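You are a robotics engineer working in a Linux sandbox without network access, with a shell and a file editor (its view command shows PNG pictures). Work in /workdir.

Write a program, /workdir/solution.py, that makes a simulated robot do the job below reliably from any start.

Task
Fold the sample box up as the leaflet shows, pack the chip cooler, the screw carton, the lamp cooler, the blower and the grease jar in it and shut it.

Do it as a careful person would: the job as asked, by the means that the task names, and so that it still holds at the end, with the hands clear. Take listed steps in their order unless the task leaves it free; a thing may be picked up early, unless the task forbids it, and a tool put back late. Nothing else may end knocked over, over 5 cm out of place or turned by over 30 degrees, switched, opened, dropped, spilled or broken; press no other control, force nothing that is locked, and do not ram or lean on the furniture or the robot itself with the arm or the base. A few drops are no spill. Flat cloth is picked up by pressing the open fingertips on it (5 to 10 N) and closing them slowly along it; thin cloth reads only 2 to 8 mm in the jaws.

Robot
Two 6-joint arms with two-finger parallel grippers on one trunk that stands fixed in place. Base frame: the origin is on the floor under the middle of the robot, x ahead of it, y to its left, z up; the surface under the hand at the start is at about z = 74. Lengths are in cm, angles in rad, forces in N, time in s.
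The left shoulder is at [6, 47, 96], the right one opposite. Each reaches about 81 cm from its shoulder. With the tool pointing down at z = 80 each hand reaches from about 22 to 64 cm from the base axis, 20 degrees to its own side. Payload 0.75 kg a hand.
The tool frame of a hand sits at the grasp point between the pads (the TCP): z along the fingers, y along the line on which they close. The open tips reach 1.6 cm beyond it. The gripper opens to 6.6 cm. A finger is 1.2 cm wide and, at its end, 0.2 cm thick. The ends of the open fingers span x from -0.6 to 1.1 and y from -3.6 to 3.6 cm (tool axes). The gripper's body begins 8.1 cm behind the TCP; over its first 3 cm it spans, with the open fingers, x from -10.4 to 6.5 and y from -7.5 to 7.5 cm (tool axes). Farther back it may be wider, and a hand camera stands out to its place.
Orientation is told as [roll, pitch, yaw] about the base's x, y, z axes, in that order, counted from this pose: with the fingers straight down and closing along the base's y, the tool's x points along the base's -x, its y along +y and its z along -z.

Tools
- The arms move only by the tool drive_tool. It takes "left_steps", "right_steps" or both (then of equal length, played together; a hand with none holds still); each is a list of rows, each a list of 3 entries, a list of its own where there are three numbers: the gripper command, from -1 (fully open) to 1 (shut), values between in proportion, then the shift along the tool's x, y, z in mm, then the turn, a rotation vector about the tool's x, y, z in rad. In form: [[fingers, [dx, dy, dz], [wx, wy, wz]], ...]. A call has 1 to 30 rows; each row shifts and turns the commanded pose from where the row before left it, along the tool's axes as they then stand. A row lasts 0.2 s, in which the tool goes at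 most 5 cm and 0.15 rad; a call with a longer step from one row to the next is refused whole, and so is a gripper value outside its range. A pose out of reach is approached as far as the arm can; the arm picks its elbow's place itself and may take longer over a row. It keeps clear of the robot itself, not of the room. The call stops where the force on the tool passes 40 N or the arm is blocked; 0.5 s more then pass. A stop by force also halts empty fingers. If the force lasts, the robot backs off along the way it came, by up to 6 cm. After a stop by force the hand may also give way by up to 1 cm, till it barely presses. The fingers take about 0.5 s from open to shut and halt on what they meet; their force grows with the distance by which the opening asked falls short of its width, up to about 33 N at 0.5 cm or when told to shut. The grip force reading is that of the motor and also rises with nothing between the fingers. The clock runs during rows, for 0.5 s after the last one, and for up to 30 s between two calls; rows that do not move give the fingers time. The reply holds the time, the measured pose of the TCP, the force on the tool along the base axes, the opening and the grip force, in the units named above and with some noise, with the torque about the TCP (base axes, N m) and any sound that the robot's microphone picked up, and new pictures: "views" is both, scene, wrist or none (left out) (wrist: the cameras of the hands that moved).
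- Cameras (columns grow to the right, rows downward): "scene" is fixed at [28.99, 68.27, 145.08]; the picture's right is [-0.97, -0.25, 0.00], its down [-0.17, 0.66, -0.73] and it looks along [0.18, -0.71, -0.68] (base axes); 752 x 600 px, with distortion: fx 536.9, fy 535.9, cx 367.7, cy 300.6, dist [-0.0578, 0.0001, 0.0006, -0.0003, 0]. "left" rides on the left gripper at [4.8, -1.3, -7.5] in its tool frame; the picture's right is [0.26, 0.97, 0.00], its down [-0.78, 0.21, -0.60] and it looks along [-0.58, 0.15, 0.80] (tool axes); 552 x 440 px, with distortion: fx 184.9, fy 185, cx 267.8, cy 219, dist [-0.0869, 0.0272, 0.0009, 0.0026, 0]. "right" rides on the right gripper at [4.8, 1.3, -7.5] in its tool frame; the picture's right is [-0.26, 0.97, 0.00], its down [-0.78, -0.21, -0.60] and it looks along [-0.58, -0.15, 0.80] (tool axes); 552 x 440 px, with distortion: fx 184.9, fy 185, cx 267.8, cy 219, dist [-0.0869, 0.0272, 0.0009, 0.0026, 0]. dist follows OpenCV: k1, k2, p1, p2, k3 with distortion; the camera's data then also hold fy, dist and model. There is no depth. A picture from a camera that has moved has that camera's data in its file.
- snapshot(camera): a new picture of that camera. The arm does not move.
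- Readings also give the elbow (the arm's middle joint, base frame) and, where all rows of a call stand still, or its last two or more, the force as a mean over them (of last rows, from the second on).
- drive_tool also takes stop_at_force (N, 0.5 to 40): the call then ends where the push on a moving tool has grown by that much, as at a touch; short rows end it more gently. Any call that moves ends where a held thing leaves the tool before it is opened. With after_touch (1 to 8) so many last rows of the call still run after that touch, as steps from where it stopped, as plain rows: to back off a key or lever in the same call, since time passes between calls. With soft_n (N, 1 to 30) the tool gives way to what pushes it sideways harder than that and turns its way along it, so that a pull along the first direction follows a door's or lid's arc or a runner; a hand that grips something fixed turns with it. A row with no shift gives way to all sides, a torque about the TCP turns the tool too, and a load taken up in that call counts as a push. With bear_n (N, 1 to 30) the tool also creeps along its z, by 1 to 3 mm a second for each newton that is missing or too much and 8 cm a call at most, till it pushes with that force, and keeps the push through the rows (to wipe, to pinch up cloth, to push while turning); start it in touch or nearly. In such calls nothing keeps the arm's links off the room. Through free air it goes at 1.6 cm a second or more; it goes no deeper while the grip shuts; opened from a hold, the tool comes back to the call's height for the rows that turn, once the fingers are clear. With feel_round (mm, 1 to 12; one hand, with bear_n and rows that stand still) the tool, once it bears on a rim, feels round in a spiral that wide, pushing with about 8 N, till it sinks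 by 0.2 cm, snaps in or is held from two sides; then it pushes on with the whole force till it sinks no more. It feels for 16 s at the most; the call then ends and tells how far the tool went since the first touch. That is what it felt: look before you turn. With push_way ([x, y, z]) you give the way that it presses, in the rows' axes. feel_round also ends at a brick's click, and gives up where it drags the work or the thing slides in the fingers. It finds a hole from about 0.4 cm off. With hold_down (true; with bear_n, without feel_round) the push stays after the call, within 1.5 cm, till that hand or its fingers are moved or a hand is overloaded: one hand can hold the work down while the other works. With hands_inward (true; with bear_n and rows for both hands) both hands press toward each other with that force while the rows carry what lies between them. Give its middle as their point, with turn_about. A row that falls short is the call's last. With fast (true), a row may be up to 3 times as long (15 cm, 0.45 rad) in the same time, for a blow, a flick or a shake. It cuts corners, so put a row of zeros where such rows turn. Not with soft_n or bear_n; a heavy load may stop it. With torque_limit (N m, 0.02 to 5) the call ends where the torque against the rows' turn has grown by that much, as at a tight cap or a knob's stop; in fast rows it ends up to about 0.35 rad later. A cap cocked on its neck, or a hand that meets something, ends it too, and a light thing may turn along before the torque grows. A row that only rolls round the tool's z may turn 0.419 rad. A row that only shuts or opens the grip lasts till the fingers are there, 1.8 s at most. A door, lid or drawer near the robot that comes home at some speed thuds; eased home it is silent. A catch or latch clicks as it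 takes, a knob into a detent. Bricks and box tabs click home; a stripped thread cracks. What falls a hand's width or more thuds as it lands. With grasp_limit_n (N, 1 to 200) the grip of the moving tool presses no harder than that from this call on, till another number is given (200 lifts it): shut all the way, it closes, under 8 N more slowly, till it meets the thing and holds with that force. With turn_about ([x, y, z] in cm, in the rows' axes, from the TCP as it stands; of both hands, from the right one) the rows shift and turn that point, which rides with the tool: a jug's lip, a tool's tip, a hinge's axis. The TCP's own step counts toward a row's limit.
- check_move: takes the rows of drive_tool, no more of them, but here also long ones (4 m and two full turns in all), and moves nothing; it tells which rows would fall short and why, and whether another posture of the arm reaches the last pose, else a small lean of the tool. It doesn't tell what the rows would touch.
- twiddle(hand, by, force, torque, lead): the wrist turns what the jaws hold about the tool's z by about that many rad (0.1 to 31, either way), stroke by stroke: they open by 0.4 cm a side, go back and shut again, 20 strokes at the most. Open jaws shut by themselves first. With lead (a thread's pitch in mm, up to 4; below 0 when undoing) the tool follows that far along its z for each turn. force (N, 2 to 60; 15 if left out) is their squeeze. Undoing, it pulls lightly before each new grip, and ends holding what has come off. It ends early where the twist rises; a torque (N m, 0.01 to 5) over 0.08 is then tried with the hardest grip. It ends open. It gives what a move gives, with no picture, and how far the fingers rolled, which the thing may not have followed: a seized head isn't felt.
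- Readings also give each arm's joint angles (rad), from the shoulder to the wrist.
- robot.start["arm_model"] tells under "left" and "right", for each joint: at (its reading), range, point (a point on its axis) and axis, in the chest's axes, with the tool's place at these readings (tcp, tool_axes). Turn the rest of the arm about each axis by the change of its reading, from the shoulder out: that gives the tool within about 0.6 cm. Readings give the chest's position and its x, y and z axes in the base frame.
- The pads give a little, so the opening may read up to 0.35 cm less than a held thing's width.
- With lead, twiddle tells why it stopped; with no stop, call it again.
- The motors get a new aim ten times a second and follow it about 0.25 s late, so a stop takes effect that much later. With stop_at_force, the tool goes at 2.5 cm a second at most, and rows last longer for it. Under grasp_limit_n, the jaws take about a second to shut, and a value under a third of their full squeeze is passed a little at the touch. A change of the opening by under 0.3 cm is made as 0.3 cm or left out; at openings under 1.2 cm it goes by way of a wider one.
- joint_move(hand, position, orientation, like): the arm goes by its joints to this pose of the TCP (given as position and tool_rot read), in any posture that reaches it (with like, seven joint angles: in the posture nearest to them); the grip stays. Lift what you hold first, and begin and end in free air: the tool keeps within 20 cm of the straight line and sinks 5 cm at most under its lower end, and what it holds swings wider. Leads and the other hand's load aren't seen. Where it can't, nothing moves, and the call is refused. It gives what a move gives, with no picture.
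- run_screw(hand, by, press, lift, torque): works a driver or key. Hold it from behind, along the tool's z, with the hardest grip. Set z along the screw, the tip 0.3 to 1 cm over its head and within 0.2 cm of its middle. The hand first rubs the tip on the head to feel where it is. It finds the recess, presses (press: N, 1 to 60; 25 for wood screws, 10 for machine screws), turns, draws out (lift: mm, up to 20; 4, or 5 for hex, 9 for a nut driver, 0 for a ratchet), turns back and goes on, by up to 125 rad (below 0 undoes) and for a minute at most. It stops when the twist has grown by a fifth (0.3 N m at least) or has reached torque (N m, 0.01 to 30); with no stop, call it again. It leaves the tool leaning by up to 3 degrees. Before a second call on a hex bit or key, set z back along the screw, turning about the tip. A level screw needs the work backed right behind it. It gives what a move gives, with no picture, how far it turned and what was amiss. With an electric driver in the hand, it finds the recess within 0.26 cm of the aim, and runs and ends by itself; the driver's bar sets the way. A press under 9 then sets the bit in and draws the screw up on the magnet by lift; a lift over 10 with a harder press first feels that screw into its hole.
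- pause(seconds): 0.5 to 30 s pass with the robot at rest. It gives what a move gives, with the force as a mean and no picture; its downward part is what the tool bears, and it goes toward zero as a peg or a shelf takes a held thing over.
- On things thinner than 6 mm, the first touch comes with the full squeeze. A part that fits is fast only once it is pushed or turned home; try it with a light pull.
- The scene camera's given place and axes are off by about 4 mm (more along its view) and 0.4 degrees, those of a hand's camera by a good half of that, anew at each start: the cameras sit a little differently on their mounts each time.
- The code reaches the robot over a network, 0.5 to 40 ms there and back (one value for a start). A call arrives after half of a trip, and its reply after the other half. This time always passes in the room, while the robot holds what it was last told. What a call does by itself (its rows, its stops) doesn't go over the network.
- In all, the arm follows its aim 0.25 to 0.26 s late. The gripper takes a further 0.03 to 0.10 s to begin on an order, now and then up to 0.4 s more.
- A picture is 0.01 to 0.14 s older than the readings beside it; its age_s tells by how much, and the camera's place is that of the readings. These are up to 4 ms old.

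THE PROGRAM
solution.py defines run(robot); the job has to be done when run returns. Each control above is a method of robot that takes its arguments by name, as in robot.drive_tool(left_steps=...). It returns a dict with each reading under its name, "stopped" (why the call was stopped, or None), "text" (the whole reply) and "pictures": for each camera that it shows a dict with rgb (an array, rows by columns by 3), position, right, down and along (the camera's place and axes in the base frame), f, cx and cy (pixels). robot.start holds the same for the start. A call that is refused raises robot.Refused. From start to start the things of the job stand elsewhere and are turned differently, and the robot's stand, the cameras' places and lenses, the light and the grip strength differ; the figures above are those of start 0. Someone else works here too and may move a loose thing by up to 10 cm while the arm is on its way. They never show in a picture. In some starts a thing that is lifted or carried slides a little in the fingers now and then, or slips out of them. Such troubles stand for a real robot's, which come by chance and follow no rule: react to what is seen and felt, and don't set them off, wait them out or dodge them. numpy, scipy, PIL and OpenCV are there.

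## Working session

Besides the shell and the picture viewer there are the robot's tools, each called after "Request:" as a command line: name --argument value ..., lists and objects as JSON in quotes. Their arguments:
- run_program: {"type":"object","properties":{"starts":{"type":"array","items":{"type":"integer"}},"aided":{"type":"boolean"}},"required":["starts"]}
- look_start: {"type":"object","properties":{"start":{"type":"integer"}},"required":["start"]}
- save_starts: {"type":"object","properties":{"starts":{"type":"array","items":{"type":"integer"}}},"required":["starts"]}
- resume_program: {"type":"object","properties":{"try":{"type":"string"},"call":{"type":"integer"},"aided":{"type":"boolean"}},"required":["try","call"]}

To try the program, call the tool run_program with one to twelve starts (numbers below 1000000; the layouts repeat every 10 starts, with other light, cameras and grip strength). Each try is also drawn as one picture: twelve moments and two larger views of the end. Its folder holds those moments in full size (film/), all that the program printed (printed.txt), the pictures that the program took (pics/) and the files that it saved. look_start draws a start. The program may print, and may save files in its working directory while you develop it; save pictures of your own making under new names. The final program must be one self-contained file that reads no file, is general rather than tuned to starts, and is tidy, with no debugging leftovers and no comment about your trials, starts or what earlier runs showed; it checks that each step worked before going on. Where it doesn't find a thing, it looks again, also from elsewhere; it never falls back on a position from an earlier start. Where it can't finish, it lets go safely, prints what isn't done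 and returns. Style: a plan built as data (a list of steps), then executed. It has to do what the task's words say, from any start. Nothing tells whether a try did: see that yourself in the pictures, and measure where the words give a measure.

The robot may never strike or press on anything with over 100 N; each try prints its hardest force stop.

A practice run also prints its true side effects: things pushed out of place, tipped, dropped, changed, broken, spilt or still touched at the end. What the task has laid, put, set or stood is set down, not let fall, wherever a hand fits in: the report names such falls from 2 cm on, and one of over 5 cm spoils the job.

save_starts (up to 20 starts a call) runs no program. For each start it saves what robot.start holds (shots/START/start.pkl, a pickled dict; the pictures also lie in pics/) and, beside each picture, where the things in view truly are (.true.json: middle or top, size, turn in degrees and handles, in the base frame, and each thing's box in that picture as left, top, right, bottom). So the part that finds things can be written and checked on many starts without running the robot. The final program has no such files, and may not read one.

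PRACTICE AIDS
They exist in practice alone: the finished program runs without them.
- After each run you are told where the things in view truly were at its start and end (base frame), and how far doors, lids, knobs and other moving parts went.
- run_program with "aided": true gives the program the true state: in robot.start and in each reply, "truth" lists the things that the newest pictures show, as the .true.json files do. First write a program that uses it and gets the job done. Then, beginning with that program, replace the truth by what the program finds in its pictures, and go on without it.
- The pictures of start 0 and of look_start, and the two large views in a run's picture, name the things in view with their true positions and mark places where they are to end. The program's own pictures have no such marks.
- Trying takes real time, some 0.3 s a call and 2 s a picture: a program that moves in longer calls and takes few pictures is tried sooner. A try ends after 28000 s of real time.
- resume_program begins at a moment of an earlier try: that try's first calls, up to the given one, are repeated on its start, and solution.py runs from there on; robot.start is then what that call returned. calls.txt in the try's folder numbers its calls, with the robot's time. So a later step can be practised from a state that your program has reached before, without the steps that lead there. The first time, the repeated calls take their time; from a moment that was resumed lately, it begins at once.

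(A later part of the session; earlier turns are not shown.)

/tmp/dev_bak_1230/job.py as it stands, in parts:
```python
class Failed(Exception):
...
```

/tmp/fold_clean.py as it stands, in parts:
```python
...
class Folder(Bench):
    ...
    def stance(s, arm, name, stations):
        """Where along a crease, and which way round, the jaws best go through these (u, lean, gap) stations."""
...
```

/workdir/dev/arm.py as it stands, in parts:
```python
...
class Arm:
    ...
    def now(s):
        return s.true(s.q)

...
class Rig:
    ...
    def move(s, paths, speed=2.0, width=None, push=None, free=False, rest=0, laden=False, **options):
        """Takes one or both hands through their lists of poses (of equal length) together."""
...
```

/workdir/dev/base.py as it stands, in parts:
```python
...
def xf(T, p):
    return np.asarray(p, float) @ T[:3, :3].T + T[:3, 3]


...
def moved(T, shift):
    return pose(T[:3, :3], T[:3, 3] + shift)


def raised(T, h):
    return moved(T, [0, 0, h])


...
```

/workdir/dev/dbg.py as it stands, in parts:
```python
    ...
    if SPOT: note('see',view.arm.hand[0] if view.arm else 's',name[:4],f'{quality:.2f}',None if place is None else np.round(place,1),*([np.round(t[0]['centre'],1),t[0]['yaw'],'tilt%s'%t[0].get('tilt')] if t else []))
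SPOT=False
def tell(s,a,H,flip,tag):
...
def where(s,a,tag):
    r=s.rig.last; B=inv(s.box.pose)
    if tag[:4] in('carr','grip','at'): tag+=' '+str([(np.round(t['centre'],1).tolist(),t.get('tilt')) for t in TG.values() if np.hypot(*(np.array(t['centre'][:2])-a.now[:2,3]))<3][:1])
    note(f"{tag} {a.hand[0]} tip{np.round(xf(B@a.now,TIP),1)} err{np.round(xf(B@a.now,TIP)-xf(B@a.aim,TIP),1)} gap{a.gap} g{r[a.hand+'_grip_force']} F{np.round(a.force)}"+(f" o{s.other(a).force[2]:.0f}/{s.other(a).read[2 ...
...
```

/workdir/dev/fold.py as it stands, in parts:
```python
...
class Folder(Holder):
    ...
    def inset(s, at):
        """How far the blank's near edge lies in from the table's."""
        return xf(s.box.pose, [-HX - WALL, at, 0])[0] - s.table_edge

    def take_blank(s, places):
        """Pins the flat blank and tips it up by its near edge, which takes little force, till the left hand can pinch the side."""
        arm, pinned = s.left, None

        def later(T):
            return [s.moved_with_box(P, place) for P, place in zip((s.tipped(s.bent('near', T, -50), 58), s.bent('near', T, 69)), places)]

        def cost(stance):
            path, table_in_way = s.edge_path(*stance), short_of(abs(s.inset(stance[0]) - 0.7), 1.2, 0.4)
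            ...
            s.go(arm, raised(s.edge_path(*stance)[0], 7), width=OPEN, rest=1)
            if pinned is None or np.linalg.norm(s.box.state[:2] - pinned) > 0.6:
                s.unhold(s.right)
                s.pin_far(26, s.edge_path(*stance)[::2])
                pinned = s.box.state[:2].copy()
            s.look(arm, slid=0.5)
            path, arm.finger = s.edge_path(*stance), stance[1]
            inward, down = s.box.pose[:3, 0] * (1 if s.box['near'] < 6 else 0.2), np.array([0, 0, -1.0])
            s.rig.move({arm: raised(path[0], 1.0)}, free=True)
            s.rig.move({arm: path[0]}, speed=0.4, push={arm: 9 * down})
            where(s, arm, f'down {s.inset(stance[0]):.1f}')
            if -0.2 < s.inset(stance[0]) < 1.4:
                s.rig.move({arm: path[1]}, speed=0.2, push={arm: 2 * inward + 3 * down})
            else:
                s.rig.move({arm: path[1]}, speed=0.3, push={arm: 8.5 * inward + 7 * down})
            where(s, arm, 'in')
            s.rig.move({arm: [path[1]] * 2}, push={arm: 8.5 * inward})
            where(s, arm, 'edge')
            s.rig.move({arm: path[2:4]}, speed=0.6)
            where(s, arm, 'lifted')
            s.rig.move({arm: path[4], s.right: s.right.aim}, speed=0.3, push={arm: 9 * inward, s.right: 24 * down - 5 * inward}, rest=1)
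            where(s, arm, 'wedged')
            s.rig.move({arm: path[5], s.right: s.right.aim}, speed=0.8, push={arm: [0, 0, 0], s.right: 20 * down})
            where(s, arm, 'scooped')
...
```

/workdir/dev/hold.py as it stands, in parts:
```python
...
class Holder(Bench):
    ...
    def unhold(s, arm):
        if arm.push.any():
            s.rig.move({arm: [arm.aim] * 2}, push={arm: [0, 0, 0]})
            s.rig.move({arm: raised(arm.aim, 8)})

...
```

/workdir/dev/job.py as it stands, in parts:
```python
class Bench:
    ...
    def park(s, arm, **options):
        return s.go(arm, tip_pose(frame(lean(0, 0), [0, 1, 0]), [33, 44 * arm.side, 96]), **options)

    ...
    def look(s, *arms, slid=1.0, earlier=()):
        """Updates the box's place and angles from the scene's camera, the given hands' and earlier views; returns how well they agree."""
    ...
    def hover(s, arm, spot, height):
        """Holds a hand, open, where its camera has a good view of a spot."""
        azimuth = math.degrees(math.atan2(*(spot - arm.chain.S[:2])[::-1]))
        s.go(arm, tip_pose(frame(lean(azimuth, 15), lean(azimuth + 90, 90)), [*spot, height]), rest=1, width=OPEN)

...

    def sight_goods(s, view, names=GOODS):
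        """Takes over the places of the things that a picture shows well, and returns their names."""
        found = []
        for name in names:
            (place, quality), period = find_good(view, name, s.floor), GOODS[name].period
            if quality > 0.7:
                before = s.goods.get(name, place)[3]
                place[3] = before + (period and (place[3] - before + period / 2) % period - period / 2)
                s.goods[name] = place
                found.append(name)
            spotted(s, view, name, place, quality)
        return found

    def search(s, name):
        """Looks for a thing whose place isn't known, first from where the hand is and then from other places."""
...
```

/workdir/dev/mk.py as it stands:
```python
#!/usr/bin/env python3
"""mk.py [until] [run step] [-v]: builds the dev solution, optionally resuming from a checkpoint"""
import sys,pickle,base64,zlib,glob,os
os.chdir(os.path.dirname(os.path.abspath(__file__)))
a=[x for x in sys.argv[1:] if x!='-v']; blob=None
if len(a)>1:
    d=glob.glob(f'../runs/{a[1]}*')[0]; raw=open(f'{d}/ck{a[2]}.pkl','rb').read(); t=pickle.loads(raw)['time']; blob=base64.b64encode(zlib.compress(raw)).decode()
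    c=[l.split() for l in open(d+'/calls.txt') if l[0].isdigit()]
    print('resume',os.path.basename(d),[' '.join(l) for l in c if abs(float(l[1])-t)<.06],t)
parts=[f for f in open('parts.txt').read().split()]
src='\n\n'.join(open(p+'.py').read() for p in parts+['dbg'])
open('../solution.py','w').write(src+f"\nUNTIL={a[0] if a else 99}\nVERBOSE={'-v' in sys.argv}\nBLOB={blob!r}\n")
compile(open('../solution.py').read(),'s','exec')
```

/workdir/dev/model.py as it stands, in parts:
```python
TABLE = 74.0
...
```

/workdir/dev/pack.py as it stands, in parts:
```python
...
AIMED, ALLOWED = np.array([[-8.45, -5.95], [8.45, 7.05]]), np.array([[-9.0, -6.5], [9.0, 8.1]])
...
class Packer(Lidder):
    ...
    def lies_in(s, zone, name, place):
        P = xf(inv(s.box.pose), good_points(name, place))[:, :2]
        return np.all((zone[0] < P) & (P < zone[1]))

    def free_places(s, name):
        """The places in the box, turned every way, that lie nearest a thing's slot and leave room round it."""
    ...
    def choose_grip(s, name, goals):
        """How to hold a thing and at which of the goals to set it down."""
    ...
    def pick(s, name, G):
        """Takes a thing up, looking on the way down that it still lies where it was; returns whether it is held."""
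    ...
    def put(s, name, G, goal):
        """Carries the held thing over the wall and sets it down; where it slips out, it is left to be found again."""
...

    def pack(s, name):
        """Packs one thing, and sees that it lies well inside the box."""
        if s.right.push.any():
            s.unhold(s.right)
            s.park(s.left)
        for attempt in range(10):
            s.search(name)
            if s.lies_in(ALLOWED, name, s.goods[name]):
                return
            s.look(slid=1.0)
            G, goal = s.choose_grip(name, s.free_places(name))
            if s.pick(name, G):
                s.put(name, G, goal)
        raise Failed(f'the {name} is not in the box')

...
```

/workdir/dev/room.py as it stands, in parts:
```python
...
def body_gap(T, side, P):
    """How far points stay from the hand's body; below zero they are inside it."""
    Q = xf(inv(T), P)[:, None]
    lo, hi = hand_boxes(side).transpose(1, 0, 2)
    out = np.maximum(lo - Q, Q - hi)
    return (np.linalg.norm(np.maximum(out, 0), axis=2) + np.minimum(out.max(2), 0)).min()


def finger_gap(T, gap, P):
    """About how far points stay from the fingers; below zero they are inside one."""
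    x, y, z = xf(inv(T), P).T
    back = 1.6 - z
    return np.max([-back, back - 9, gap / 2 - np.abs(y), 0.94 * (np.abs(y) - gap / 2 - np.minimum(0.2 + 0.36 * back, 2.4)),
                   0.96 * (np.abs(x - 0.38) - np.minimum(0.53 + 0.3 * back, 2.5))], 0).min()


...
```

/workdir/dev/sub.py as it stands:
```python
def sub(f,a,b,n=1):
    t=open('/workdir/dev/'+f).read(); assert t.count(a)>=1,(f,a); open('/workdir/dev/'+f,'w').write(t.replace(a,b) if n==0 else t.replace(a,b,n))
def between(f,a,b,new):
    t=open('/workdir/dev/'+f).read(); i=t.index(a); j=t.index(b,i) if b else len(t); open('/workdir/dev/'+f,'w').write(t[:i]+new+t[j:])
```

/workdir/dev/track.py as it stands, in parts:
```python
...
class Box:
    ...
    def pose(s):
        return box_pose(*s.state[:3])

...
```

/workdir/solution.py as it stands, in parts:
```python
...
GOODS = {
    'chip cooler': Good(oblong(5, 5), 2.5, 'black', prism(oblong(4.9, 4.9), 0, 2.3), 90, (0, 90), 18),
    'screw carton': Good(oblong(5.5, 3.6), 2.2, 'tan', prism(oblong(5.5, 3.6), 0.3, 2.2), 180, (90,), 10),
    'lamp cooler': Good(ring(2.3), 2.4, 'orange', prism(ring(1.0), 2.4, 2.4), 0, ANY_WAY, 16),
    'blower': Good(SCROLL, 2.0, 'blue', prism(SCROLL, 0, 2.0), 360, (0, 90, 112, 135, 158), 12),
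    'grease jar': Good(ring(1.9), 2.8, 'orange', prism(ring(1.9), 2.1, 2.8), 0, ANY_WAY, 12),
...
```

```bash
cd /workdir/dev; cat walls.py; ls /workdir; ls /workdir/tries 2>/dev/null | tail -30
```

```text
def on_inner(front, curl, d, off=0.0):
    """Where a point lies across the front crease: d along the inner wall and off its outer face."""
    rim = np.interp(curl, [0, 26, 123, 180], [0, 12, 14, 75])
    a = np.radians([front, front + rim, front + curl, front + curl - 90])
    return np.array([np.cos(a), np.sin(a)]) @ [WALL, 0.67, d, off]


def pinch_inner(front, curl):
    return *on_inner(front, curl, 2.9), front + curl - 90, 0


def squeeze_inner(front, curl, lean):
    """The station at which one fingertip bears on the inner wall and the other on the front wall."""
    u, w = on_inner(front, curl, 3.4, CARD / 2)
    a = rad(front)
    return u, w, lean, min(5.5, (CARD / 2 - u * math.sin(a) + w * math.cos(a)) / math.sin(a - rad(lean)))


class Builder(Folder):
    """The folds for which one hand holds the box down while the other works."""

    def ear_poses(s, name, way, finger, stations):
        """Poses with a fingertip on an ear's outer face, for stations of side angle, ear angle, height and opening."""
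        (flip, lean, tilt), (sx, sy), poses = way, np.sign(OUTLINES[IX[name]][0]), []
        for side, angle, height, gap in stations:
            along, inward = rz(rad(angle))[:2, :2] @ [4.2 + 0.3 * finger, -0.4]
            H = crease(s.box.frames(), PANELS[name][0], sy * (8.33 + along))
            poses.append(astride(H, *(ry(-rad(side)) @ [height, 0, inward])[::2], lean, gap, flip, finger, -sx * sy * tilt))
        return poses

    def ear_push(s, name, way):
        """The outer pad takes an ear round, low down, so that the side it hangs on doesn't give way instead."""
        return s.ear_poses(name, way, 1, [(78, angle, 1.7, 5.4) for angle in np.linspace(-32, 118, 7)])

    def ear_squeeze(s, name, way, last=168):
        """Poses and openings in which the inner finger takes an ear on round, and the jaws squeeze it toward its side."""
        side, upright = s.box[PANELS[name][0]], 87 + way[1]
        stations = [(side, angle, 2.8, gap) for angle, gap in ((25, 5), (50, 6), (75, OPEN), (100, OPEN), (120, 5.6), (145, 3.8))]
        stations += [(side + t * (upright - side), 145 + t * (last - 145), 2.8, 3.8 + t * (0.5 + 4 * math.sin(rad(last)) - 3.8)) for t in (0.5, 1)]
        return s.ear_poses(name, way, -1, stations), [station[3] for station in stations]

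    def fold_ears(s, end, rest):
        """Turns in the two ears at one end of the box."""
        arm, ways = s.right if end == 'front' else s.left, {}
        names = [name for name in ('far_' + end, 'near_' + end) if s.box[name] < rest - 7]
        if not names:
            return

        def work(name, way):
            return s.ear_push(name, way)[::3] + s.ear_squeeze(name, way)[0][::7]
        for name in names:
            def cost(way):
                poses = work(name, way)
                return 3 * effort(arm, poses, s.things([name])) + (way[1] / 4) ** 2 + 0.1 * abs(arm.joints(poses[0], None)[0][5] - arm.q[5])
            ways[name] = min(((flip, lean, tilt) for flip in FLIPS for lean in (-5, 0, 4, 8) for tilt in (30, 37, 44)), key=cost)
            note('ear', name, ways[name], round(cost(ways[name]), 1))
        s.hold(s.other(arm), 5.0 if end == 'front' else -5.0, [T for name in names for T in work(name, ways[name])])
        for name in names:
            for attempt in range(4):
                if s.box[name] < 55:
                    path = s.ear_push(name, ways[name])
                    s.go(arm, raised(path[0], 7), width=5.4)
                    s.rig.move({arm: path}, speed=1.3, grasp_limit_n=200)
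                    where(s, arm, name)
                    s.rig.move({arm: [path[-2], raised(path[-2], 6)]}, speed=2.5)
                    s.box.expect(name, 60, 30)
                path, gaps = s.ear_squeeze(name, ways[name], 168 + 3 * attempt)
                s.go(arm, raised(path[0], 6), width=gaps[0])
                s.rig.move({arm: path[:-3]}, width=gaps[:-3], speed=1.5, grasp_limit_n=200)
                where(s, arm, 'round')
                s.rig.move({arm: path[-3:]}, width=gaps[-3:], speed=0.5, rest=2)
                where(s, arm, 'squeezed')
                s.rig.move({arm: path[-3:1:-1] + [raised(path[2], 7)]}, width=gaps[-3:1:-1] + [OPEN], speed=2.0, rest=1)
                s.box.expect(name, 60, 30)
                s.box.expect(PANELS[name][0], 72, 6)
                s.look(arm, slid=0.5)
                if s.box[name] > rest - 7:
                    break
            else:
                raise Failed(f'the {name} ear does not stay in')
        s.unhold(s.other(arm))

    def set_upright(s, name):
        """Pinches a side upright once more, so that it stays as steep as its crease allows."""
        s.take_wall(s.left, [name])
        s.leave_wall(s.left)
        s.look(s.left)

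    def front_path(s, at, flip, stations, finger):
        H = crease(s.box.frames(), 'front', at)
        return [astride(H, *station, flip, finger) for station in stations]

    def front_stance(s, spots, stations, finger):
        things = s.things(['front', 'rim', 'inner'])

        def cost(option):
            path = s.front_path(*option, stations, finger)
            return 3 * effort(s.right, path, things) + 0.02 * option[0] ** 2
        best = min([(at, flip) for at in spots for flip in FLIPS], key=cost)
        note('front', best, round(cost(best), 1))
        return best

    def scoop_front(s):
        """Tips the box by its near side so that a finger gets under the front flap, and pinches the flap."""
        arm = s.right
        scoop = [(13.5, 0.9, -45, 6), (9.3, 0.9, -45, 6), (*on_inner(20, 25, 2.9, CARD / 2), -45, 6)]
        stance = s.front_stance((-5, -3), scoop + [pinch_inner(5, 60), pinch_inner(5, 98)], 1)
        for attempt in range(4):
            s.go(arm, raised(s.front_path(*stance, scoop[:1], 1)[0], 5), width=6)
            _, T = s.take_wall(s.left, ['near'])
            s.rig.move({s.left: s.tipped(T, 13 + 2 * attempt)}, speed=1.2)
            s.rig.move({arm: s.front_path(*stance, scoop[:2], 1)}, speed=1.2, rest=1)
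            where(s, arm, 'under')
            s.rig.move({arm: s.front_path(*stance, scoop[2:], 1), s.left: T}, speed=1.0)
            s.rig.move({arm: s.front_path(*stance, [pinch_inner(20, 25)] * 4, 1)}, width=np.linspace(4.5, 0, 4), grasp_limit_n=200, rest=1)
            where(s, arm, 'pinched')
            s.leave_wall(s.left)
            if arm.gap > 0.08:
                for name, angle in (('front', 20), ('rim', 12), ('inner', 12)):
                    s.box.expect(name, angle, 8)
                return stance
            s.rig.move({arm: backed(arm.aim, 6)}, width=6)
            s.look(arm, s.left)
        raise Failed('the front flap could not be lifted off the table')

    def raise_front(s, place):
        """Creases the rim and the front wall by the pinched flap, and lets it back to where it stays."""
        if s.box['front'] > 20 and s.box['rim'] + s.box['inner'] > 35:
            return
        arm, stance = s.right, s.scoop_front()
        path = [pinch_inner(*a) for a in ((20, 25), (8, 60), (5, 80), (5, 98), (15, 70), (35, 58), (54, 50), (32, 55))]
        s.box.state[:3] = place
        s.rig.move({arm: s.front_path(*stance, path[:4], 1)}, speed=1.5)
        s.rig.dwell(6)
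        where(s, arm, 'curled')
        s.rig.move({arm: s.front_path(*stance, path[4:5], 1)}, speed=1.5)
        s.hold(s.left, 4.0, s.front_path(*stance, path[4:7], 1))
        stance = xf(inv(s.box.pose) @ arm.aim, TIP)[0], stance[1]
        s.rig.move({arm: s.front_path(*stance, path[5:7], 1)}, speed=1.2)
        s.rig.dwell(8)
        where(s, arm, 'upright')
        s.rig.move({arm: s.front_path(*stance, path[7:], 1)}, speed=1.6)
        s.rig.move({arm: arm.aim}, width=3, rest=1)
        s.rig.move({arm: backed(arm.aim, 5)}, rest=1)
        for name, angle in (('front', 30), ('rim', 5), ('inner', 40)):
            s.box.expect(name, angle, 10)
        s.look(arm, slid=0.5)

    def squeeze(s, arm, gap):
        """Shuts the jaws again and again, since they halt on card that then gives, till they are down to this opening."""
        for attempt in range(8):
            s.rig.move({arm: arm.aim}, width=0, grasp_limit_n=200, rest=2)
            where(s, arm, 'shut')
            if arm.gap < gap:
                return True
        return False

    def rise_stations(s):
        """The stations at which the front wall is taken up from where it stands, till the inner wall lies level over the ears."""
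        front, curl = s.box['front'], s.box['rim'] + s.box['inner']
        if curl > 80:
            u, w, lean, gap = squeeze_inner(front, curl, -50)
            wide = (u - 0.5, w + 0.6, lean, min(OPEN, gap + 1.6))
            return [wide] + [squeeze_inner(*a) for a in ((front, curl, -50), (max(front, 72), curl, -46), (88, curl, -40), (90, max(curl, 92), -34))]
        pushes = (front, 45, 1.3, 1.2, 0), (front, 45, 1.3, 0.2, 0), (50, 48, 1.2, 0.2, 0), (70, 50, 1.4, 0.2, 3), (84, 54, 2.4, 0.2, 4.4)
        return [(*on_inner(*a[:4]), -50, a[4]) for a in pushes] + [squeeze_inner(*a) for a in ((88, 60, -52), (89, 78, -46), (90, 92, -38))]

    def roll_front(s):
        """Rolls the inner wall over the ears as the front wall rises, and squeezes it till its tabs lie over their slots."""
        arm, stance, rise = s.right, (4.0, -1), s.rise_stations()
        down = [squeeze_inner(*a) for a in ((90, 115, -26), (90, 135, -16), (90, 155, -8), (90, 178, 0))]
        if not s.left.push.any():
            s.hold(s.left, 4.0, s.front_path(*stance, rise[::2], -1))
        s.go(arm, backed(s.front_path(*stance, rise[:1], -1)[0], 5), width=rise[0][3], rest=1)
        s.rig.move({arm: s.front_path(*stance, rise[:-2], -1)}, width=[g[3] for g in rise[:-2]], speed=1.0, grasp_limit_n=200)
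        s.rig.move({arm: s.front_path(*stance, rise[-2:], -1)}, width=[g[3] for g in rise[-2:]], speed=1.0, push={arm: [0, 0, -6]})
        where(s, arm, 'level')
        for name, angle in (('front', 90), ('rim', 9), ('inner', 80), ('near_front', 92), ('far_front', 92)):
            s.box.expect(name, angle, 4)
        poses = s.front_path(*stance, down, -1)
        s.unhold(s.left)
        s.take_wall(s.left, ['far'])
        s.leave_wall(s.left)
        s.take_wall(s.left, ['near'], lambda handle, T: crowding(s.left, T, arm, poses[-1:]))
        s.rig.move({arm: poses}, width=[g[3] for g in down], speed=1.0, rest=1)
        s.rig.move({arm: arm.aim}, push={arm: [0, 0, 0]})
        s.squeeze(arm, 1.0)
        s.leave_wall(s.left)
        for name, angle in (('rim', 55), ('inner', 122), ('near', 88), ('far', 88)):
            s.box.expect(name, angle, 4)

    def rim_press(s, pinch):
        """The easiest pose in which the left fingertips press on the rim beside the right hand's pinch."""
        def cost(T):
            P = s.left.pressing(T, 13 * (T[:3, 2] + [0, 0, -1]))
            return strain(s.left, P) + crowding(s.left, P, s.right, [pinch])
        return min((s.box.pose @ tip_pose(frame(lean(0, slant), [flip, 0, 0]), [x, 0.5 - HY, WALL + 0.5])
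                    for x in (-8, -6.5) for slant in (4, 12, 20, 28) for flip in FLIPS), key=cost)

    def ease_grip(s, arm):
        """Lightens a hard pinch; where the jaws leave that out as too small a change, they are asked to open a little."""
        s.rig.move({arm: arm.aim}, grasp_limit_n=6, push={arm: [0, 0, -4]}, rest=3)
        for more in (0.02, 0.08, 0.15):
            if arm.grip_force > 13:
                s.rig.move({arm: arm.aim}, width=arm.gap + more, rest=2)

    def seat_front(s, place):
        """Presses the rim down, beside the light pinch that keeps the inner wall in, till both tabs click."""
        left, right = s.left, s.right
        s.drag(right, place)
        s.rig.relax(right)
        T, clicks = s.rim_press(right.aim), s.rig.clicks
        way = unit(T[:3, 2] + [0, 0, -2])
        for attempt in range(5):
            s.go(left, raised(T, 5), width=0, rest=1)
            s.look(left, slid=0.5)
            T = moved(s.rim_press(right.aim), s.box.pose[:3, 1] * (0, -0.2, 0.2, 0, 0)[attempt])
            s.rig.move({left: raised(T, 1.5)})
            s.squeeze(right, 0.93)
            s.ease_grip(right)
            where(s, right, 'light')
            s.rig.move({left: raised(T, 0.3)}, speed=0.7)
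            s.rig.move({left: [T] * 3}, push={left: 14 * way}, rest=1)
            where(s, left, 'on')
            if left.now[2, 3] > T[2, 3] - 0.5:
                s.rig.move({left: [T] * 4}, push={left: min(31, 28 + attempt) * way}, rest=3)
                where(s, left, 'pressed')
                s.rig.dwell(7)
                where(s, left, 'dwelt')
            s.rig.move({left: raised(T, 4), right: right.aim}, push={left: [0, 0, 0], right: [0, 0, 0]})
            if s.rig.clicks >= clicks + 2:
                break
        s.leave_wall(right)
        if s.rig.clicks < clicks + 2:
            raise Failed('the tabs of the front wall did not click')
        for name, angle in (('front', 89.5), ('rim', 80), ('inner', 99.5), ('near', 89), ('far', 89), ('near_front', 89.6), ('far_front', 89.6)):
            s.box.expect(name, angle, 0)
        s.look(left, right, slid=0.5)

    def lock_front(s, rolling, seating):
        if s.box['front'] > 85 and s.box['rim'] + s.box['inner'] > 165:
            return
        if not s.left.push.any():
            s.carry(rolling)
        s.roll_front()
        s.seat_front(seating)
dev
pics
runs
shots
solution.py
start0
```

```bash
cd /workdir/dev; cat sub.py; python3 - <<'E'
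from sub import *
between('fold.py', "            s.rig.move({arm: raised(path[0], 1.0)}, free=True)\n            s.rig.move({arm: path[0]}, speed=0.4, push={arm: 9 * down})", "            where(s, arm, 'in')", '''            s.touch_down(path[0], s.inset(stance[0]))
            s.rig.move({arm: path[1]}, speed=0.3, push={arm: 8.5 * inward + 7 * down})
''')
sub('fold.py', "    def take_blank(s, places):", '''    def touch_down(s, T, inset):
        """Sets the left fingertip on the table beside the blank, and nearer to it where it misses the table's edge."""
        arm = s.left
        for nearer in (0, 0.35, 0.6):
            P = moved(T, nearer * s.box.pose[:3, 0])
            s.rig.move({arm: raised(P, 1.0)}, push={arm: [0, 0, 0]}, free=True)
            s.rig.move({arm: P}, speed=0.4, push={arm: [0, 0, -9]})
            where(s, arm, f'down {inset:.1f}')
            if inset < -0.2 or arm.now[2, 3] > P[2, 3] - 0.4:
                return

    def take_blank(s, places):''')
E
sed -n 30,85p fold.py; for r in 111 112; do ./nn $r 2 3 | grep -E "stance|down|STOP| in | edge|lifted"; done
```

```text
def sub(f,a,b,n=1):
    t=open('/workdir/dev/'+f).read(); assert t.count(a)>=1,(f,a); open('/workdir/dev/'+f,'w').write(t.replace(a,b) if n==0 else t.replace(a,b,n))
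def between(f,a,b,new):
    t=open('/workdir/dev/'+f).read(); i=t.index(a); j=t.index(b,i) if b else len(t); open('/workdir/dev/'+f,'w').write(t[:i]+new+t[j:])

    def inset(s, at):
        """How far the blank's near edge lies in from the table's."""
        return xf(s.box.pose, [-HX - WALL, at, 0])[0] - s.table_edge

    def touch_down(s, T, inset):
        """Sets the left fingertip on the table beside the blank, and nearer to it where it misses the table's edge."""
        arm = s.left
        for nearer in (0, 0.35, 0.6):
            P = moved(T, nearer * s.box.pose[:3, 0])
            s.rig.move({arm: raised(P, 1.0)}, push={arm: [0, 0, 0]}, free=True)
            s.rig.move({arm: P}, speed=0.4, push={arm: [0, 0, -9]})
            where(s, arm, f'down {inset:.1f}')
            if inset < -0.2 or arm.now[2, 3] > P[2, 3] - 0.4:
                return

    def take_blank(s, places):
        """Pins the flat blank and tips it up by its near edge, which takes little force, till the left hand can pinch the side."""
        arm, pinned = s.left, None

        def later(T):
            return [s.moved_with_box(P, place) for P, place in zip((s.tipped(s.bent('near', T, -50), 58), s.bent('near', T, 69)), places)]

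        def cost(stance):
            path, table_in_way = s.edge_path(*stance), short_of(abs(s.inset(stance[0]) - 0.7), 1.2, 0.4)
            return 4 * effort(arm, path[:2] + path[3::2] + later(path[-1]), s.things(NAMES)) + (stance[0] / 8) ** 2 + table_in_way
        for attempt in range(8):
            if s.box['near'] > 30:
                s.unhold(s.right)
                s.park(s.right)
                s.take_wall(arm, ['near'], lambda handle, T: 4 * effort(arm, later(T)), depth=2.7)
                return
            stance = min(((at, flip) for at in ((-3, 0, 3, 6), (-1.5, 1.5, 4.5))[(attempt + s.setbacks) % 2] for flip in FLIPS), key=cost)
            note('stance', stance, round(cost(stance), 1), s.table_edge)
            s.go(arm, raised(s.edge_path(*stance)[0], 7), width=OPEN, rest=1)
            if pinned is None or np.linalg.norm(s.box.state[:2] - pinned) > 0.6:
                s.unhold(s.right)
                s.pin_far(26, s.edge_path(*stance)[::2])
                pinned = s.box.state[:2].copy()
            s.look(arm, slid=0.5)
            path, arm.finger = s.edge_path(*stance), stance[1]
            inward, down = s.box.pose[:3, 0] * (1 if s.box['near'] < 6 else 0.2), np.array([0, 0, -1.0])
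            s.touch_down(path[0], s.inset(stance[0]))
            s.rig.move({arm: path[1]}, speed=0.3, push={arm: 8.5 * inward + 7 * down})
            where(s, arm, 'in')
            s.rig.move({arm: [path[1]] * 2}, push={arm: 8.5 * inward})
            where(s, arm, 'edge')
            s.rig.move({arm: path[2:4]}, speed=0.6)
            where(s, arm, 'lifted')
            s.rig.move({arm: path[4], s.right: s.right.aim}, speed=0.3, push={arm: 9 * inward, s.right: 24 * down - 5 * inward}, rest=1)
            where(s, arm, 'wedged')
            s.rig.move({arm: path[5], s.right: s.right.aim}, speed=0.8, push={arm: [0, 0, 0], s.right: 20 * down})
            where(s, arm, 'scooped')
            s.rig.move({arm: [blend(*path[5:7], t) for t in (0, 0, 0.3, 0.6, 1, 1)]}, width=np.linspace(5.5, 0, 6), grasp_limit_n=200, rest=2)
            where(s, arm, 'pinch')
            arm.finger = 0
137 STOP drive_tool row 4 (left hand): the force on the tool passed its limit a [12. -10. 2.] [6. 2. 1.]
202 STOP drive_tool row 5 (left hand): the force on the tool passed its limit a [12. -9. 1.] [-0. -1. -2.]
268 STOP drive_tool row 5 (left hand): the force on the tool passed its limit a [9. -7. -1.] [-1. -0. -2.]
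333 STOP drive_tool row 5 (left hand): the force on the tool passed its limit a [5. -4. 0.] [-0. -0. -2.]
102 stance (3, -1) 9.4 28.600000000000065
120 down 0.8 l tip[-13.2 3.5 -0.3] err[-0.4 0.5 -0.6] gap6.59 g0.0 F[-1. 3. 5.] o17/75.52 [44.3 5.5 -1.] 
121 in l tip[-13. 3.4 -0.3] err[-1. 0.4 -0.6] gap6.59 g0.2 F[-18. 16. 5.] o17/75.52 [44.3 5.5 -1.] 
122 edge l tip[-13. 3.4 -0.3] err[-1. 0.4 -0.6] gap6.62 g1.0 F[-24. 16. 3.] o16/75.51 [44.3 5.5 -1.] 
122 STOP drive_tool row 7 (left hand): the force on the tool passed its limit a [-5. 8. 2.] [11. 8. -0.]
153 stance (4.5, -1) 9.7 28.600000000000065
172 down 0.8 l tip[-13. 4.9 0.2] err[-0.2 0.4 -0.2] gap6.59 g0.0 F[-2. 4. 12.] o18/75.52 [44.3 5.5 -1.] 
173 in l tip[-11.9 4.8 0.3] err[0.1 0.3 -0.1] gap6.59 g0.0 F[-6. 9. 4.] o20/75.52 [44.3 5.5 -1.] 
174 edge l tip[-11.8 4.7 0.3] err[0.2 0.2 -0.1] gap6.59 g0.1 F[-16. 11. 4.] o18/75.51 [44.3 5.5 -1.] 
176 lifted l tip[-11.5 4.9 5.5] err[0.1 0.4 -0.2] gap6.59 g0.3 F[-1. -9. -7.] o18/75.51 n3 f10 F2 K3 [44.5 5.5 -1.] 
185 stance (6, -1) 8.1 28.600000000000065
190 down 1.0 l tip[-12.7 6.5 0.2] err[0.1 0.5 -0.1] gap6.59 g0.0 F[2. -3. 19.] o15/75.53 n10 [44.4 5.6 -1.] 
191 in l tip[-12.1 6.1 0.2] err[-0.2 0.1 -0.1] gap6.59 g0.5 F[-8. 8. 6.] o16/75.53 n10 [44.4 5.6 -1.] 
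192 edge l tip[-11.8 6.1 0.3] err[0.1 0.1 -0.1] gap6.59 g0.3 F[-8. 9. 4.] o17/75.53 n10 [44.4 5.6 -1.] 
195 lifted l tip[-11.3 6.2 5.9] err[0. 0.2 -0.1] gap6.59 g0.2 F[5. -10. -8.] o17/75.53 n15 f10 F2 K2 [44.5 5.6 -1.] 
```

```bash
cd /workdir/runs; for d in 109* 110*; do echo $d $(sed -n '/== 2 /,/== 3 /p' $d/notes.txt | grep -E "stance|^[0-9]+ down" | sed -E 's/np.float64//g; s/  */ /g' | sed -E 's/gap.*//' | tr '\n' ' ' | cut -c1-230); done
```

```text
109_start10 111 stance (0, -1) 5.6
109_start13 95 stance (3, -1) 2.2
109_start16 106 stance (3, -1) 2.1 136 stance (4.5, -1) 2.2
109_start19 115 stance (3, -1) 2.2 165 stance (4.5, -1) 2.2 197 stance (3, -1) 2.2
109_start20 104 stance (0, -1) 5.6
109_start23 101 stance (3, -1) 2.1
109_start26 110 stance (3, -1) 2.1 139 stance (4.5, -1) 2.2
109_start29 127 stance (3, -1) 2.2 157 stance (4.5, -1) 2.2 174 stance (3, -1) 2.2
110_start30 110 stance (0, -1) 5.2 27.40000000000005
110_start31 109 stance (0, -1) 3.0 27.700000000000053
110_start32 109 stance (3, -1) 2.0 28.10000000000006 139 stance (1.5, -1) 2.0 28.10000000000006
110_start33 97 stance (6, -1) 2.4 28.30000000000006
110_start34 104 stance (6, -1) 2.6 28.30000000000006
110_start35 102 stance (3, -1) 9.4 28.600000000000065 151 stance (4.5, -1) 9.7 28.600000000000065 182 stance (6, -1) 8.5 28.600000000000065
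110_start36 104 stance (3, -1) 2.1 27.60000000000005 133 stance (4.5, -1) 2.2 27.60000000000005
110_start37 105 stance (3, -1) 2.1 27.60000000000005 135 stance (4.5, -1) 2.1 27.60000000000005
110_start38 100 stance (3, -1) 2.1 27.50000000000005 130 stance (1.5, -1) 2.1 27.50000000000005
110_start39 118 stance (0, -1) 3.7 28.000000000000057 148 stance (-1.5, -1) 3.8 28.000000000000057
```

```bash
cd /workdir/runs; python3 - <<'E'
import glob,re,collections,numpy as np
st=collections.defaultdict(list)
for d in sorted(glob.glob('109*')+glob.glob('110*')):
    k=0
    for l in open(d+'/notes.txt'):
        if ' == ' in l: k=int(l.split()[2])
        m=re.search(r'look#\d+ (\d+) ([\d.]+)( x\d+)? .*\| d\[([^]]*)\]',l)
        if m: st[k].append((int(m[1]),float(m[2]),bool(m[3]),*map(float,m[4].split())))
for k in sorted(st):
    a=np.array(st[k]); e=np.hypot(a[:,3],a[:,4])
    print(k,len(a),'count min/med',a[:,0].min(),np.median(a[:,0]),'share min/med',a[:,1].min(),np.median(a[:,1]),'wide',int(a[:,2].sum()),'err med/max %.1f %.1f'%(np.median(e),e.max()),'yaw max',np.abs(a[:,5]).max())
E
```

```text
2 125 count min/med 187.0 393.0 share min/med 0.6 0.88 wide 1 err med/max 0.4 0.9 yaw max 1.0
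3 36 count min/med 98.0 185.0 share min/med 0.86 0.95 wide 2 err med/max 0.4 0.7 yaw max 0.9
4 39 count min/med 248.0 326.0 share min/med 0.94 0.99 wide 0 err med/max 0.4 0.8 yaw max 0.8
5 38 count min/med 226.0 314.0 share min/med 0.88 0.97 wide 0 err med/max 0.4 0.8 yaw max 0.7
6 36 count min/med 130.0 244.5 share min/med 0.63 0.735 wide 1 err med/max 0.4 1.0 yaw max 0.9
7 54 count min/med 206.0 274.5 share min/med 0.76 0.895 wide 0 err med/max 0.4 0.8 yaw max 1.3
8 54 count min/med 182.0 300.0 share min/med 0.85 0.94 wide 0 err med/max 0.3 0.7 yaw max 0.8
9 36 count min/med 241.0 308.0 share min/med 0.79 0.89 wide 0 err med/max 0.3 0.7 yaw max 0.9
10 54 count min/med 124.0 265.0 share min/med 0.58 0.97 wide 1 err med/max 0.3 1.0 yaw max 1.6
11 75 count min/med 198.0 374.0 share min/med 0.95 1.0 wide 0 err med/max 0.4 0.7 yaw max 1.0
12 54 count min/med 231.0 302.5 share min/med 0.84 0.95 wide 0 err med/max 0.4 0.7 yaw max 0.8
13 90 count min/med 89.0 228.0 share min/med 0.74 0.9 wide 0 err med/max 0.4 0.7 yaw max 1.2
14 72 count min/med 105.0 229.5 share min/med 0.57 0.8 wide 0 err med/max 0.4 0.7 yaw max 1.0
15 36 count min/med 116.0 230.5 share min/med 0.7 0.89 wide 0 err med/max 0.3 0.8 yaw max 0.8
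16 23 count min/med 40.0 105.0 share min/med 0.74 0.9 wide 15 err med/max 0.4 0.7 yaw max 1.3
17 19 count min/med 37.0 114.0 share min/med 0.77 0.95 wide 12 err med/max 0.4 0.8 yaw max 0.9
18 18 count min/med 39.0 102.5 share min/med 0.81 0.95 wide 13 err med/max 0.4 1.0 yaw max 1.1
19 23 count min/med 39.0 120.0 share min/med 0.74 0.95 wide 12 err med/max 0.4 1.2 yaw max 1.0
20 18 count min/med 33.0 105.5 share min/med 0.73 0.89 wide 12 err med/max 0.3 1.2 yaw max 1.1
21 14 count min/med 40.0 331.0 share min/med 0.74 0.86 wide 5 err med/max 0.5 2.5 yaw max 1.0
22 108 count min/med 234.0 456.5 share min/med 0.67 0.97 wide 0 err med/max 0.4 0.7 yaw max 2.2
```

```bash
cd /workdir/dev; python3 - <<'E'
from sub import *
sub('job.py', "    def sight_goods(s, view, names=GOODS):", '''    def hidden(s, view, place):
        """Whether a hand stands between a camera and a place, so that it may be taken for the thing sought."""
        ray = np.linspace(view.T[:3, 3], place[:3], 100)
        return any(min(body_gap(a.now, a.side, ray), finger_gap(a.now, a.gap, ray)) < 1 for a in (s.left, s.right) if a is not view.arm)

    def sight_goods(s, view, names=GOODS):''')
sub('job.py', "            if quality > 0.7:\n", "            if quality > 0.7 and not s.hidden(view, place):\n")
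between('pack.py', "    def pack(s, name):", None, '''    def look_in(s):
        """Looks into the box from above, to see where it stands and what lies in it."""
        s.hover(s.right, xf(s.box.pose, [-3, -7, 0])[:2], TABLE + 15)
        view = s.view('right')
        s.look(earlier=[view])
        s.sight_goods(view)

    def pack(s, name):
        """Packs one thing, and sees that it lies well inside the box."""
        if s.right.push.any():
            s.unhold(s.right)
            s.park(s.left)
            s.look_in()
        for attempt in range(10):
            s.search(name)
            if s.lies_in(ALLOWED, name, s.goods[name]):
                return
            G, goal = s.choose_grip(name, s.free_places(name))
            if s.pick(name, G):
                s.put(name, G, goal)
                s.look_in()
        raise Failed(f'the {name} is not in the box')

    def check_packed(s):
        """Looks into the box once more, and packs whatever isn't seen there."""
        s.goods = {}
        s.look_in()
        for name in GOODS:
            s.pack(name)
''')
E
sed -i 's/^SPOT=False/SPOT=True/' dbg.py; ./mk.py 99; sed -i 's/^SPOT=True/SPOT=False/' dbg.py; grep -n "ALLOWED" pack.py | head -2
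```

```text
3:AIMED, ALLOWED = np.array([[-8.45, -5.95], [8.45, 7.05]]), np.array([[-9.0, -6.5], [9.0, 8.1]])
108:            if s.lies_in(ALLOWED, name, s.goods[name]):
```

Request:
run_program --starts '[5,15,35,34]' --aided true

```text
start 5: the program ran to its end; ended at 937 s after 513 calls; force stops 0; side effects: none; picture: runs/113_start5/film.png
truly, at the start (base frame, cm): sample box middle [44.3, 5.5, 74.1], turned -1.0 degrees; chip cooler middle [40.8, -25.3, 75.2], turned -91.0 degrees; sample box inside top [44.3, 5.7, 74.3], turned -1.0 degrees; screw carton middle [49.3, -33.8, 75.1], turned -88.0 degrees; lamp cooler middle [49.5, -19.9, 75.2], turned -71.0 degrees; blower middle [60.0, -19.5, 75.0], turned -92.0 degrees; grease jar middle [48.3, -26.9, 75.4], turned -87.0 degrees; sample box left side middle [31.6, 5.6, 74.1], turned to 0.0 degrees (shut 90.0, open 0.0); sample box left front ear middle [31.5, -5.6, 74.1], turned to -0.0 degrees (shut 90.0, open 0.0); sample box left back ear middle [31.8, 16.8, 74.1], turned to 0.0 degrees (shut 90.0, open 0.0); sample box inner wall middle [44.1, -11.5, 74.1], turned to -0.0 degrees (shut 90.0, open 0.0); sample box front wall middle [44.2, -5.7, 74.1], turned to -0.0 degrees (shut 90.0, open 0.0); sample box back wall middle [44.5, 16.7, 74.1], turned to -0.0 degrees (shut 90.0, open 0.0); sample box wall top middle [44.2, -8.6, 74.1], turned to -0.0 degrees (shut 90.0, open 0.0); sample box right side middle [57.0, 5.3, 74.1], turned to 0.0 degrees (shut 90.0, open 0.0); sample box left lid wing middle [32.9, 27.9, 74.1], turned to 0.0 degrees (shut 90.0, open 0.0)
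truly, at the end (base frame, cm): sample box middle [40.8, -2.4, 74.1], turned 0.0 degrees; sample box inside top [40.8, -2.2, 74.3], turned 0.0 degrees; sample box wall top middle [40.8, -10.7, 79.3], turned to 78.9 degrees (shut 90.0, open 0.0); sample box front wall middle [40.8, -11.1, 76.7], turned to 89.6 degrees (shut 90.0, open 0.0); sample box inner wall middle [40.8, -10.4, 76.9], turned to 100.1 degrees (shut 90.0, open 0.0); sample box back wall middle [40.7, 6.3, 76.7], turned to 90.0 degrees (shut 90.0, open 0.0)
truly, parts that move: sample box left side turns from 90 (shut) to 0 (open) degrees: 0 at the start, 0 to 139.8 on the way, 89.5 at the end; sample box left front ear turns from 90 (shut) to 0 (open) degrees: -0 at the start, -7.7 to 165.5 on the way, 89.6 at the end; sample box left back ear turns from 90 (shut) to 0 (open) degrees: 0 at the start, -7.9 to 167 on the way, 89.6 at the end; sample box inner wall turns from 90 (shut) to 0 (open) degrees: -0 at the start, -0 to 125.8 on the way, 100.1 at the end; sample box front wall turns from 90 (shut) to 0 (open) degrees: -0 at the start, -0 to 90.6 on the way, 89.6 at the end; sample box back wall turns from 90 (shut) to 0 (open) degrees: -0 at the start, -1.7 to 90.5 on the way, 90 at the end; sample box wall top turns from 90 (shut) to 0 (open) degrees: -0 at the start, -0 to 80.5 on the way, 78.9 at the end; sample box right side turns from 90 (shut) to 0 (open) degrees: 0 at the start, 0 to 141.7 on the way, 89.5 at the end

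start 15: the program ran to its end; ended at 297 s after 172 calls; force stops 4, the hardest at 40 N; side effects: none; picture: runs/113_start15/film.png
truly, at the start (base frame, cm): sample box middle [44.3, 5.5, 74.1], turned -1.0 degrees; chip cooler middle [40.8, -25.3, 75.2], turned -91.0 degrees; sample box inside top [44.3, 5.7, 74.3], turned -1.0 degrees; screw carton middle [49.3, -33.8, 75.1], turned -88.0 degrees; lamp cooler middle [49.5, -19.9, 75.2], turned -71.0 degrees; blower middle [60.0, -19.5, 75.0], turned -92.0 degrees; grease jar middle [48.3, -26.9, 75.4], turned -87.0 degrees; sample box left side middle [31.6, 5.6, 74.1], turned to 0.0 degrees (shut 90.0, open 0.0); sample box left front ear middle [31.5, -5.6, 74.1], turned to -0.0 degrees (shut 90.0, open 0.0); sample box front wall middle [44.2, -5.7, 74.1], turned to -0.0 degrees (shut 90.0, open 0.0); sample box wall top middle [44.2, -8.6, 74.1], turned to -0.0 degrees (shut 90.0, open 0.0); sample box left back ear middle [31.8, 16.8, 74.1], turned to 0.0 degrees (shut 90.0, open 0.0); sample box inner wall middle [44.1, -11.5, 74.1], turned to -0.0 degrees (shut 90.0, open 0.0); sample box back wall middle [44.5, 16.7, 74.1], turned to -0.0 degrees (shut 90.0, open 0.0); sample box right side middle [57.0, 5.3, 74.1], turned to 0.0 degrees (shut 90.0, open 0.0); sample box right front ear middle [56.9, -5.9, 74.1], turned to -0.0 degrees (shut 90.0, open 0.0)
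truly, at the end (base frame, cm): sample box middle [44.2, 5.4, 74.2], turned -1.0 degrees; chip cooler middle [40.8, -25.3, 75.2], turned -91.0 degrees; sample box inside top [44.2, 5.6, 74.3], turned -1.0 degrees; screw carton middle [49.3, -33.8, 75.1], turned -88.0 degrees; lamp cooler middle [49.5, -19.9, 75.2], turned -71.0 degrees; blower middle [60.0, -19.5, 75.0], turned -92.0 degrees; grease jar middle [48.3, -26.9, 75.4], turned -87.0 degrees; sample box lid flap middle [44.8, 37.6, 74.1], turned to -0.0 degrees (shut 90.0, open 0.0); sample box left lid wing middle [32.9, 27.9, 74.1], turned to -0.0 degrees (shut 90.0, open 0.0); sample box lid middle [44.6, 27.3, 74.1], turned to 0.0 degrees (shut 90.0, open 0.0); sample box left back ear middle [31.7, 16.8, 74.2], turned to 0.0 degrees (shut 90.0, open 0.0); sample box right lid wing middle [56.3, 27.4, 74.2], turned to 0.0 degrees (shut 90.0, open 0.0); sample box back wall middle [44.4, 16.6, 74.2], turned to -0.0 degrees (shut 90.0, open 0.0); sample box inner wall middle [43.9, -11.6, 74.2], turned to -0.0 degrees (shut 90.0, open 0.0); sample box right back ear middle [57.1, 16.3, 74.2], turned to 0.0 degrees (shut 90.0, open 0.0); sample box wall top middle [44.0, -8.7, 74.2], turned to -0.0 degrees (shut 90.0, open 0.0)
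truly, parts that move: sample box left side turns from 90 (shut) to 0 (open) degrees: 0 at the start, 0 to 0 on the way, -0 at the end; sample box left front ear turns from 90 (shut) to 0 (open) degrees: -0 at the start, -0 to -0 on the way, 0 at the end; sample box front wall turns from 90 (shut) to 0 (open) degrees: -0 at the start, -0 to -0 on the way, 0 at the end; sample box wall top turns from 90 (shut) to 0 (open) degrees: -0 at the start, -0 to -0 on the way, -0 at the end; sample box left back ear turns from 90 (shut) to 0 (open) degrees: 0 at the start, 0 to 0 on the way, 0 at the end; sample box inner wall turns from 90 (shut) to 0 (open) degrees: -0 at the start, -0 to -0 on the way, -0 at the end; sample box back wall turns from 90 (shut) to 0 (open) degrees: -0 at the start, -0 to -0 on the way, -0 at the end; sample box right side turns from 90 (shut) to 0 (open) degrees: 0 at the start, 0 to 0 on the way, -0 at the end
FAILED 2 a hand was stopped on its way

start 35: the program ran to its end; ended at 950 s after 520 calls; force stops 0; side effects: none; picture: runs/113_start35/film.png
truly, at the start (base frame, cm): sample box middle [44.3, 5.5, 74.1], turned -1.0 degrees; chip cooler middle [40.8, -25.3, 75.2], turned -91.0 degrees; sample box inside top [44.3, 5.7, 74.3], turned -1.0 degrees; screw carton middle [49.3, -33.8, 75.1], turned -88.0 degrees; lamp cooler middle [49.5, -19.9, 75.2], turned -71.0 degrees; blower middle [60.0, -19.5, 75.0], turned -92.0 degrees; grease jar middle [48.3, -26.9, 75.4], turned -87.0 degrees; sample box left side middle [31.6, 5.6, 74.1], turned to 0.0 degrees (shut 90.0, open 0.0); sample box left front ear middle [31.5, -5.6, 74.1], turned to -0.0 degrees (shut 90.0, open 0.0); sample box left back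 ear middle [31.8, 16.8, 74.1], turned to 0.0 degrees (shut 90.0, open 0.0); sample box front wall middle [44.2, -5.7, 74.1], turned to -0.0 degrees (shut 90.0, open 0.0); sample box wall top middle [44.2, -8.6, 74.1], turned to -0.0 degrees (shut 90.0, open 0.0); sample box back wall middle [44.5, 16.7, 74.1], turned to -0.0 degrees (shut 90.0, open 0.0); sample box inner wall middle [44.1, -11.5, 74.1], turned to -0.0 degrees (shut 90.0, open 0.0); sample box left lid wing middle [32.9, 27.9, 74.1], turned to 0.0 degrees (shut 90.0, open 0.0); sample box right side middle [57.0, 5.3, 74.1], turned to 0.0 degrees (shut 90.0, open 0.0)
truly, at the end (base frame, cm): sample box middle [40.8, -2.7, 74.1], turned 1.0 degrees; sample box inside top [40.8, -2.5, 74.3], turned 1.0 degrees; sample box wall top middle [40.9, -11.0, 79.3], turned to 80.1 degrees (shut 90.0, open 0.0); sample box front wall middle [40.9, -11.3, 76.7], turned to 89.5 degrees (shut 90.0, open 0.0); sample box inner wall middle [40.9, -10.6, 76.9], turned to 99.0 degrees (shut 90.0, open 0.0); sample box back wall middle [40.6, 6.0, 76.7], turned to 89.5 degrees (shut 90.0, open 0.0)
truly, parts that move: sample box left side turns from 90 (shut) to 0 (open) degrees: 0 at the start, 0 to 138.9 on the way, 89.6 at the end; sample box left front ear turns from 90 (shut) to 0 (open) degrees: -0 at the start, -6.6 to 90 on the way, 89.6 at the end; sample box left back ear turns from 90 (shut) to 0 (open) degrees: 0 at the start, -6.7 to 168.9 on the way, 90.1 at the end; sample box front wall turns from 90 (shut) to 0 (open) degrees: -0 at the start, -0 to 90.6 on the way, 89.5 at the end; sample box wall top turns from 90 (shut) to 0 (open) degrees: -0 at the start, -0 to 81.5 on the way, 80.1 at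 the end; sample box back wall turns from 90 (shut) to 0 (open) degrees: -0 at the start, -1.7 to 90.5 on the way, 89.5 at the end; sample box inner wall turns from 90 (shut) to 0 (open) degrees: -0 at the start, -0 to 125.2 on the way, 99 at the end; sample box left lid wing turns from 90 (shut) to 0 (open) degrees: 0 at the start, 0 to 160.5 on the way, 95.7 at the end

start 34: the program ran to its end; ended at 919 s after 494 calls; force stops 0; side effects: none; picture: runs/113_start34/film.png
truly, at the start (base frame, cm): sample box middle [41.3, 7.0, 74.1], turned -9.0 degrees; chip cooler middle [37.5, -23.6, 75.2], turned -95.0 degrees; sample box inside top [41.3, 7.2, 74.3], turned -9.0 degrees; screw carton middle [36.5, -35.3, 75.1], turned -85.0 degrees; lamp cooler middle [48.1, -20.3, 75.2], turned -67.0 degrees; blower middle [55.9, -26.2, 75.0], turned -68.0 degrees; grease jar middle [48.8, -33.4, 75.4], turned -93.0 degrees; sample box front wall middle [39.6, -4.1, 74.1], turned to -0.0 degrees (shut 90.0, open 0.0); sample box wall top middle [39.1, -7.0, 74.1], turned to -0.0 degrees (shut 90.0, open 0.0); sample box left front ear middle [27.0, -2.2, 74.1], turned to -0.0 degrees (shut 90.0, open 0.0); sample box inner wall middle [38.7, -9.8, 74.1], turned to -0.0 degrees (shut 90.0, open 0.0); sample box left side middle [28.7, 8.9, 74.1], turned to 0.0 degrees (shut 90.0, open 0.0); sample box right front ear middle [52.1, -6.1, 74.1], turned to -0.0 degrees (shut 90.0, open 0.0); sample box right side middle [53.9, 5.0, 74.1], turned to 0.0 degrees (shut 90.0, open 0.0); sample box back wall middle [43.0, 18.1, 74.1], turned to -0.0 degrees (shut 90.0, open 0.0); sample box left back ear middle [30.5, 20.0, 74.1], turned to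 0.0 degrees (shut 90.0, open 0.0)
truly, at the end (base frame, cm): sample box middle [41.4, -2.6, 74.1], turned 2.0 degrees; sample box inside top [41.4, -2.4, 74.3], turned 2.0 degrees; sample box wall top middle [41.7, -11.0, 79.3], turned to 80.5 degrees (shut 90.0, open 0.0); sample box front wall middle [41.7, -11.3, 76.7], turned to 89.5 degrees (shut 90.0, open 0.0); sample box inner wall middle [41.7, -10.6, 76.9], turned to 98.6 degrees (shut 90.0, open 0.0); sample box back wall middle [41.1, 6.1, 76.7], turned to 89.8 degrees (shut 90.0, open 0.0)
truly, parts that move: sample box front wall turns from 90 (shut) to 0 (open) degrees: -0 at the start, -0 to 90.6 on the way, 89.5 at the end; sample box wall top turns from 90 (shut) to 0 (open) degrees: -0 at the start, -0 to 81.8 on the way, 80.5 at the end; sample box left front ear turns from 90 (shut) to 0 (open) degrees: -0 at the start, -10.2 to 165.4 on the way, 89.6 at the end; sample box inner wall turns from 90 (shut) to 0 (open) degrees: -0 at the start, -0 to 124.8 on the way, 98.6 at the end; sample box left side turns from 90 (shut) to 0 (open) degrees: 0 at the start, 0 to 140.9 on the way, 89.5 at the end; sample box right front ear turns from 90 (shut) to 0 (open) degrees: -0 at the start, -13 to 167.1 on the way, 89.6 at the end; sample box right side turns from 90 (shut) to 0 (open) degrees: 0 at the start, 0 to 142.3 on the way, 89.5 at the end; sample box back wall turns from 90 (shut) to 0 (open) degrees: -0 at the start, -1.4 to 90.5 on the way, 89.8 at the end
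```

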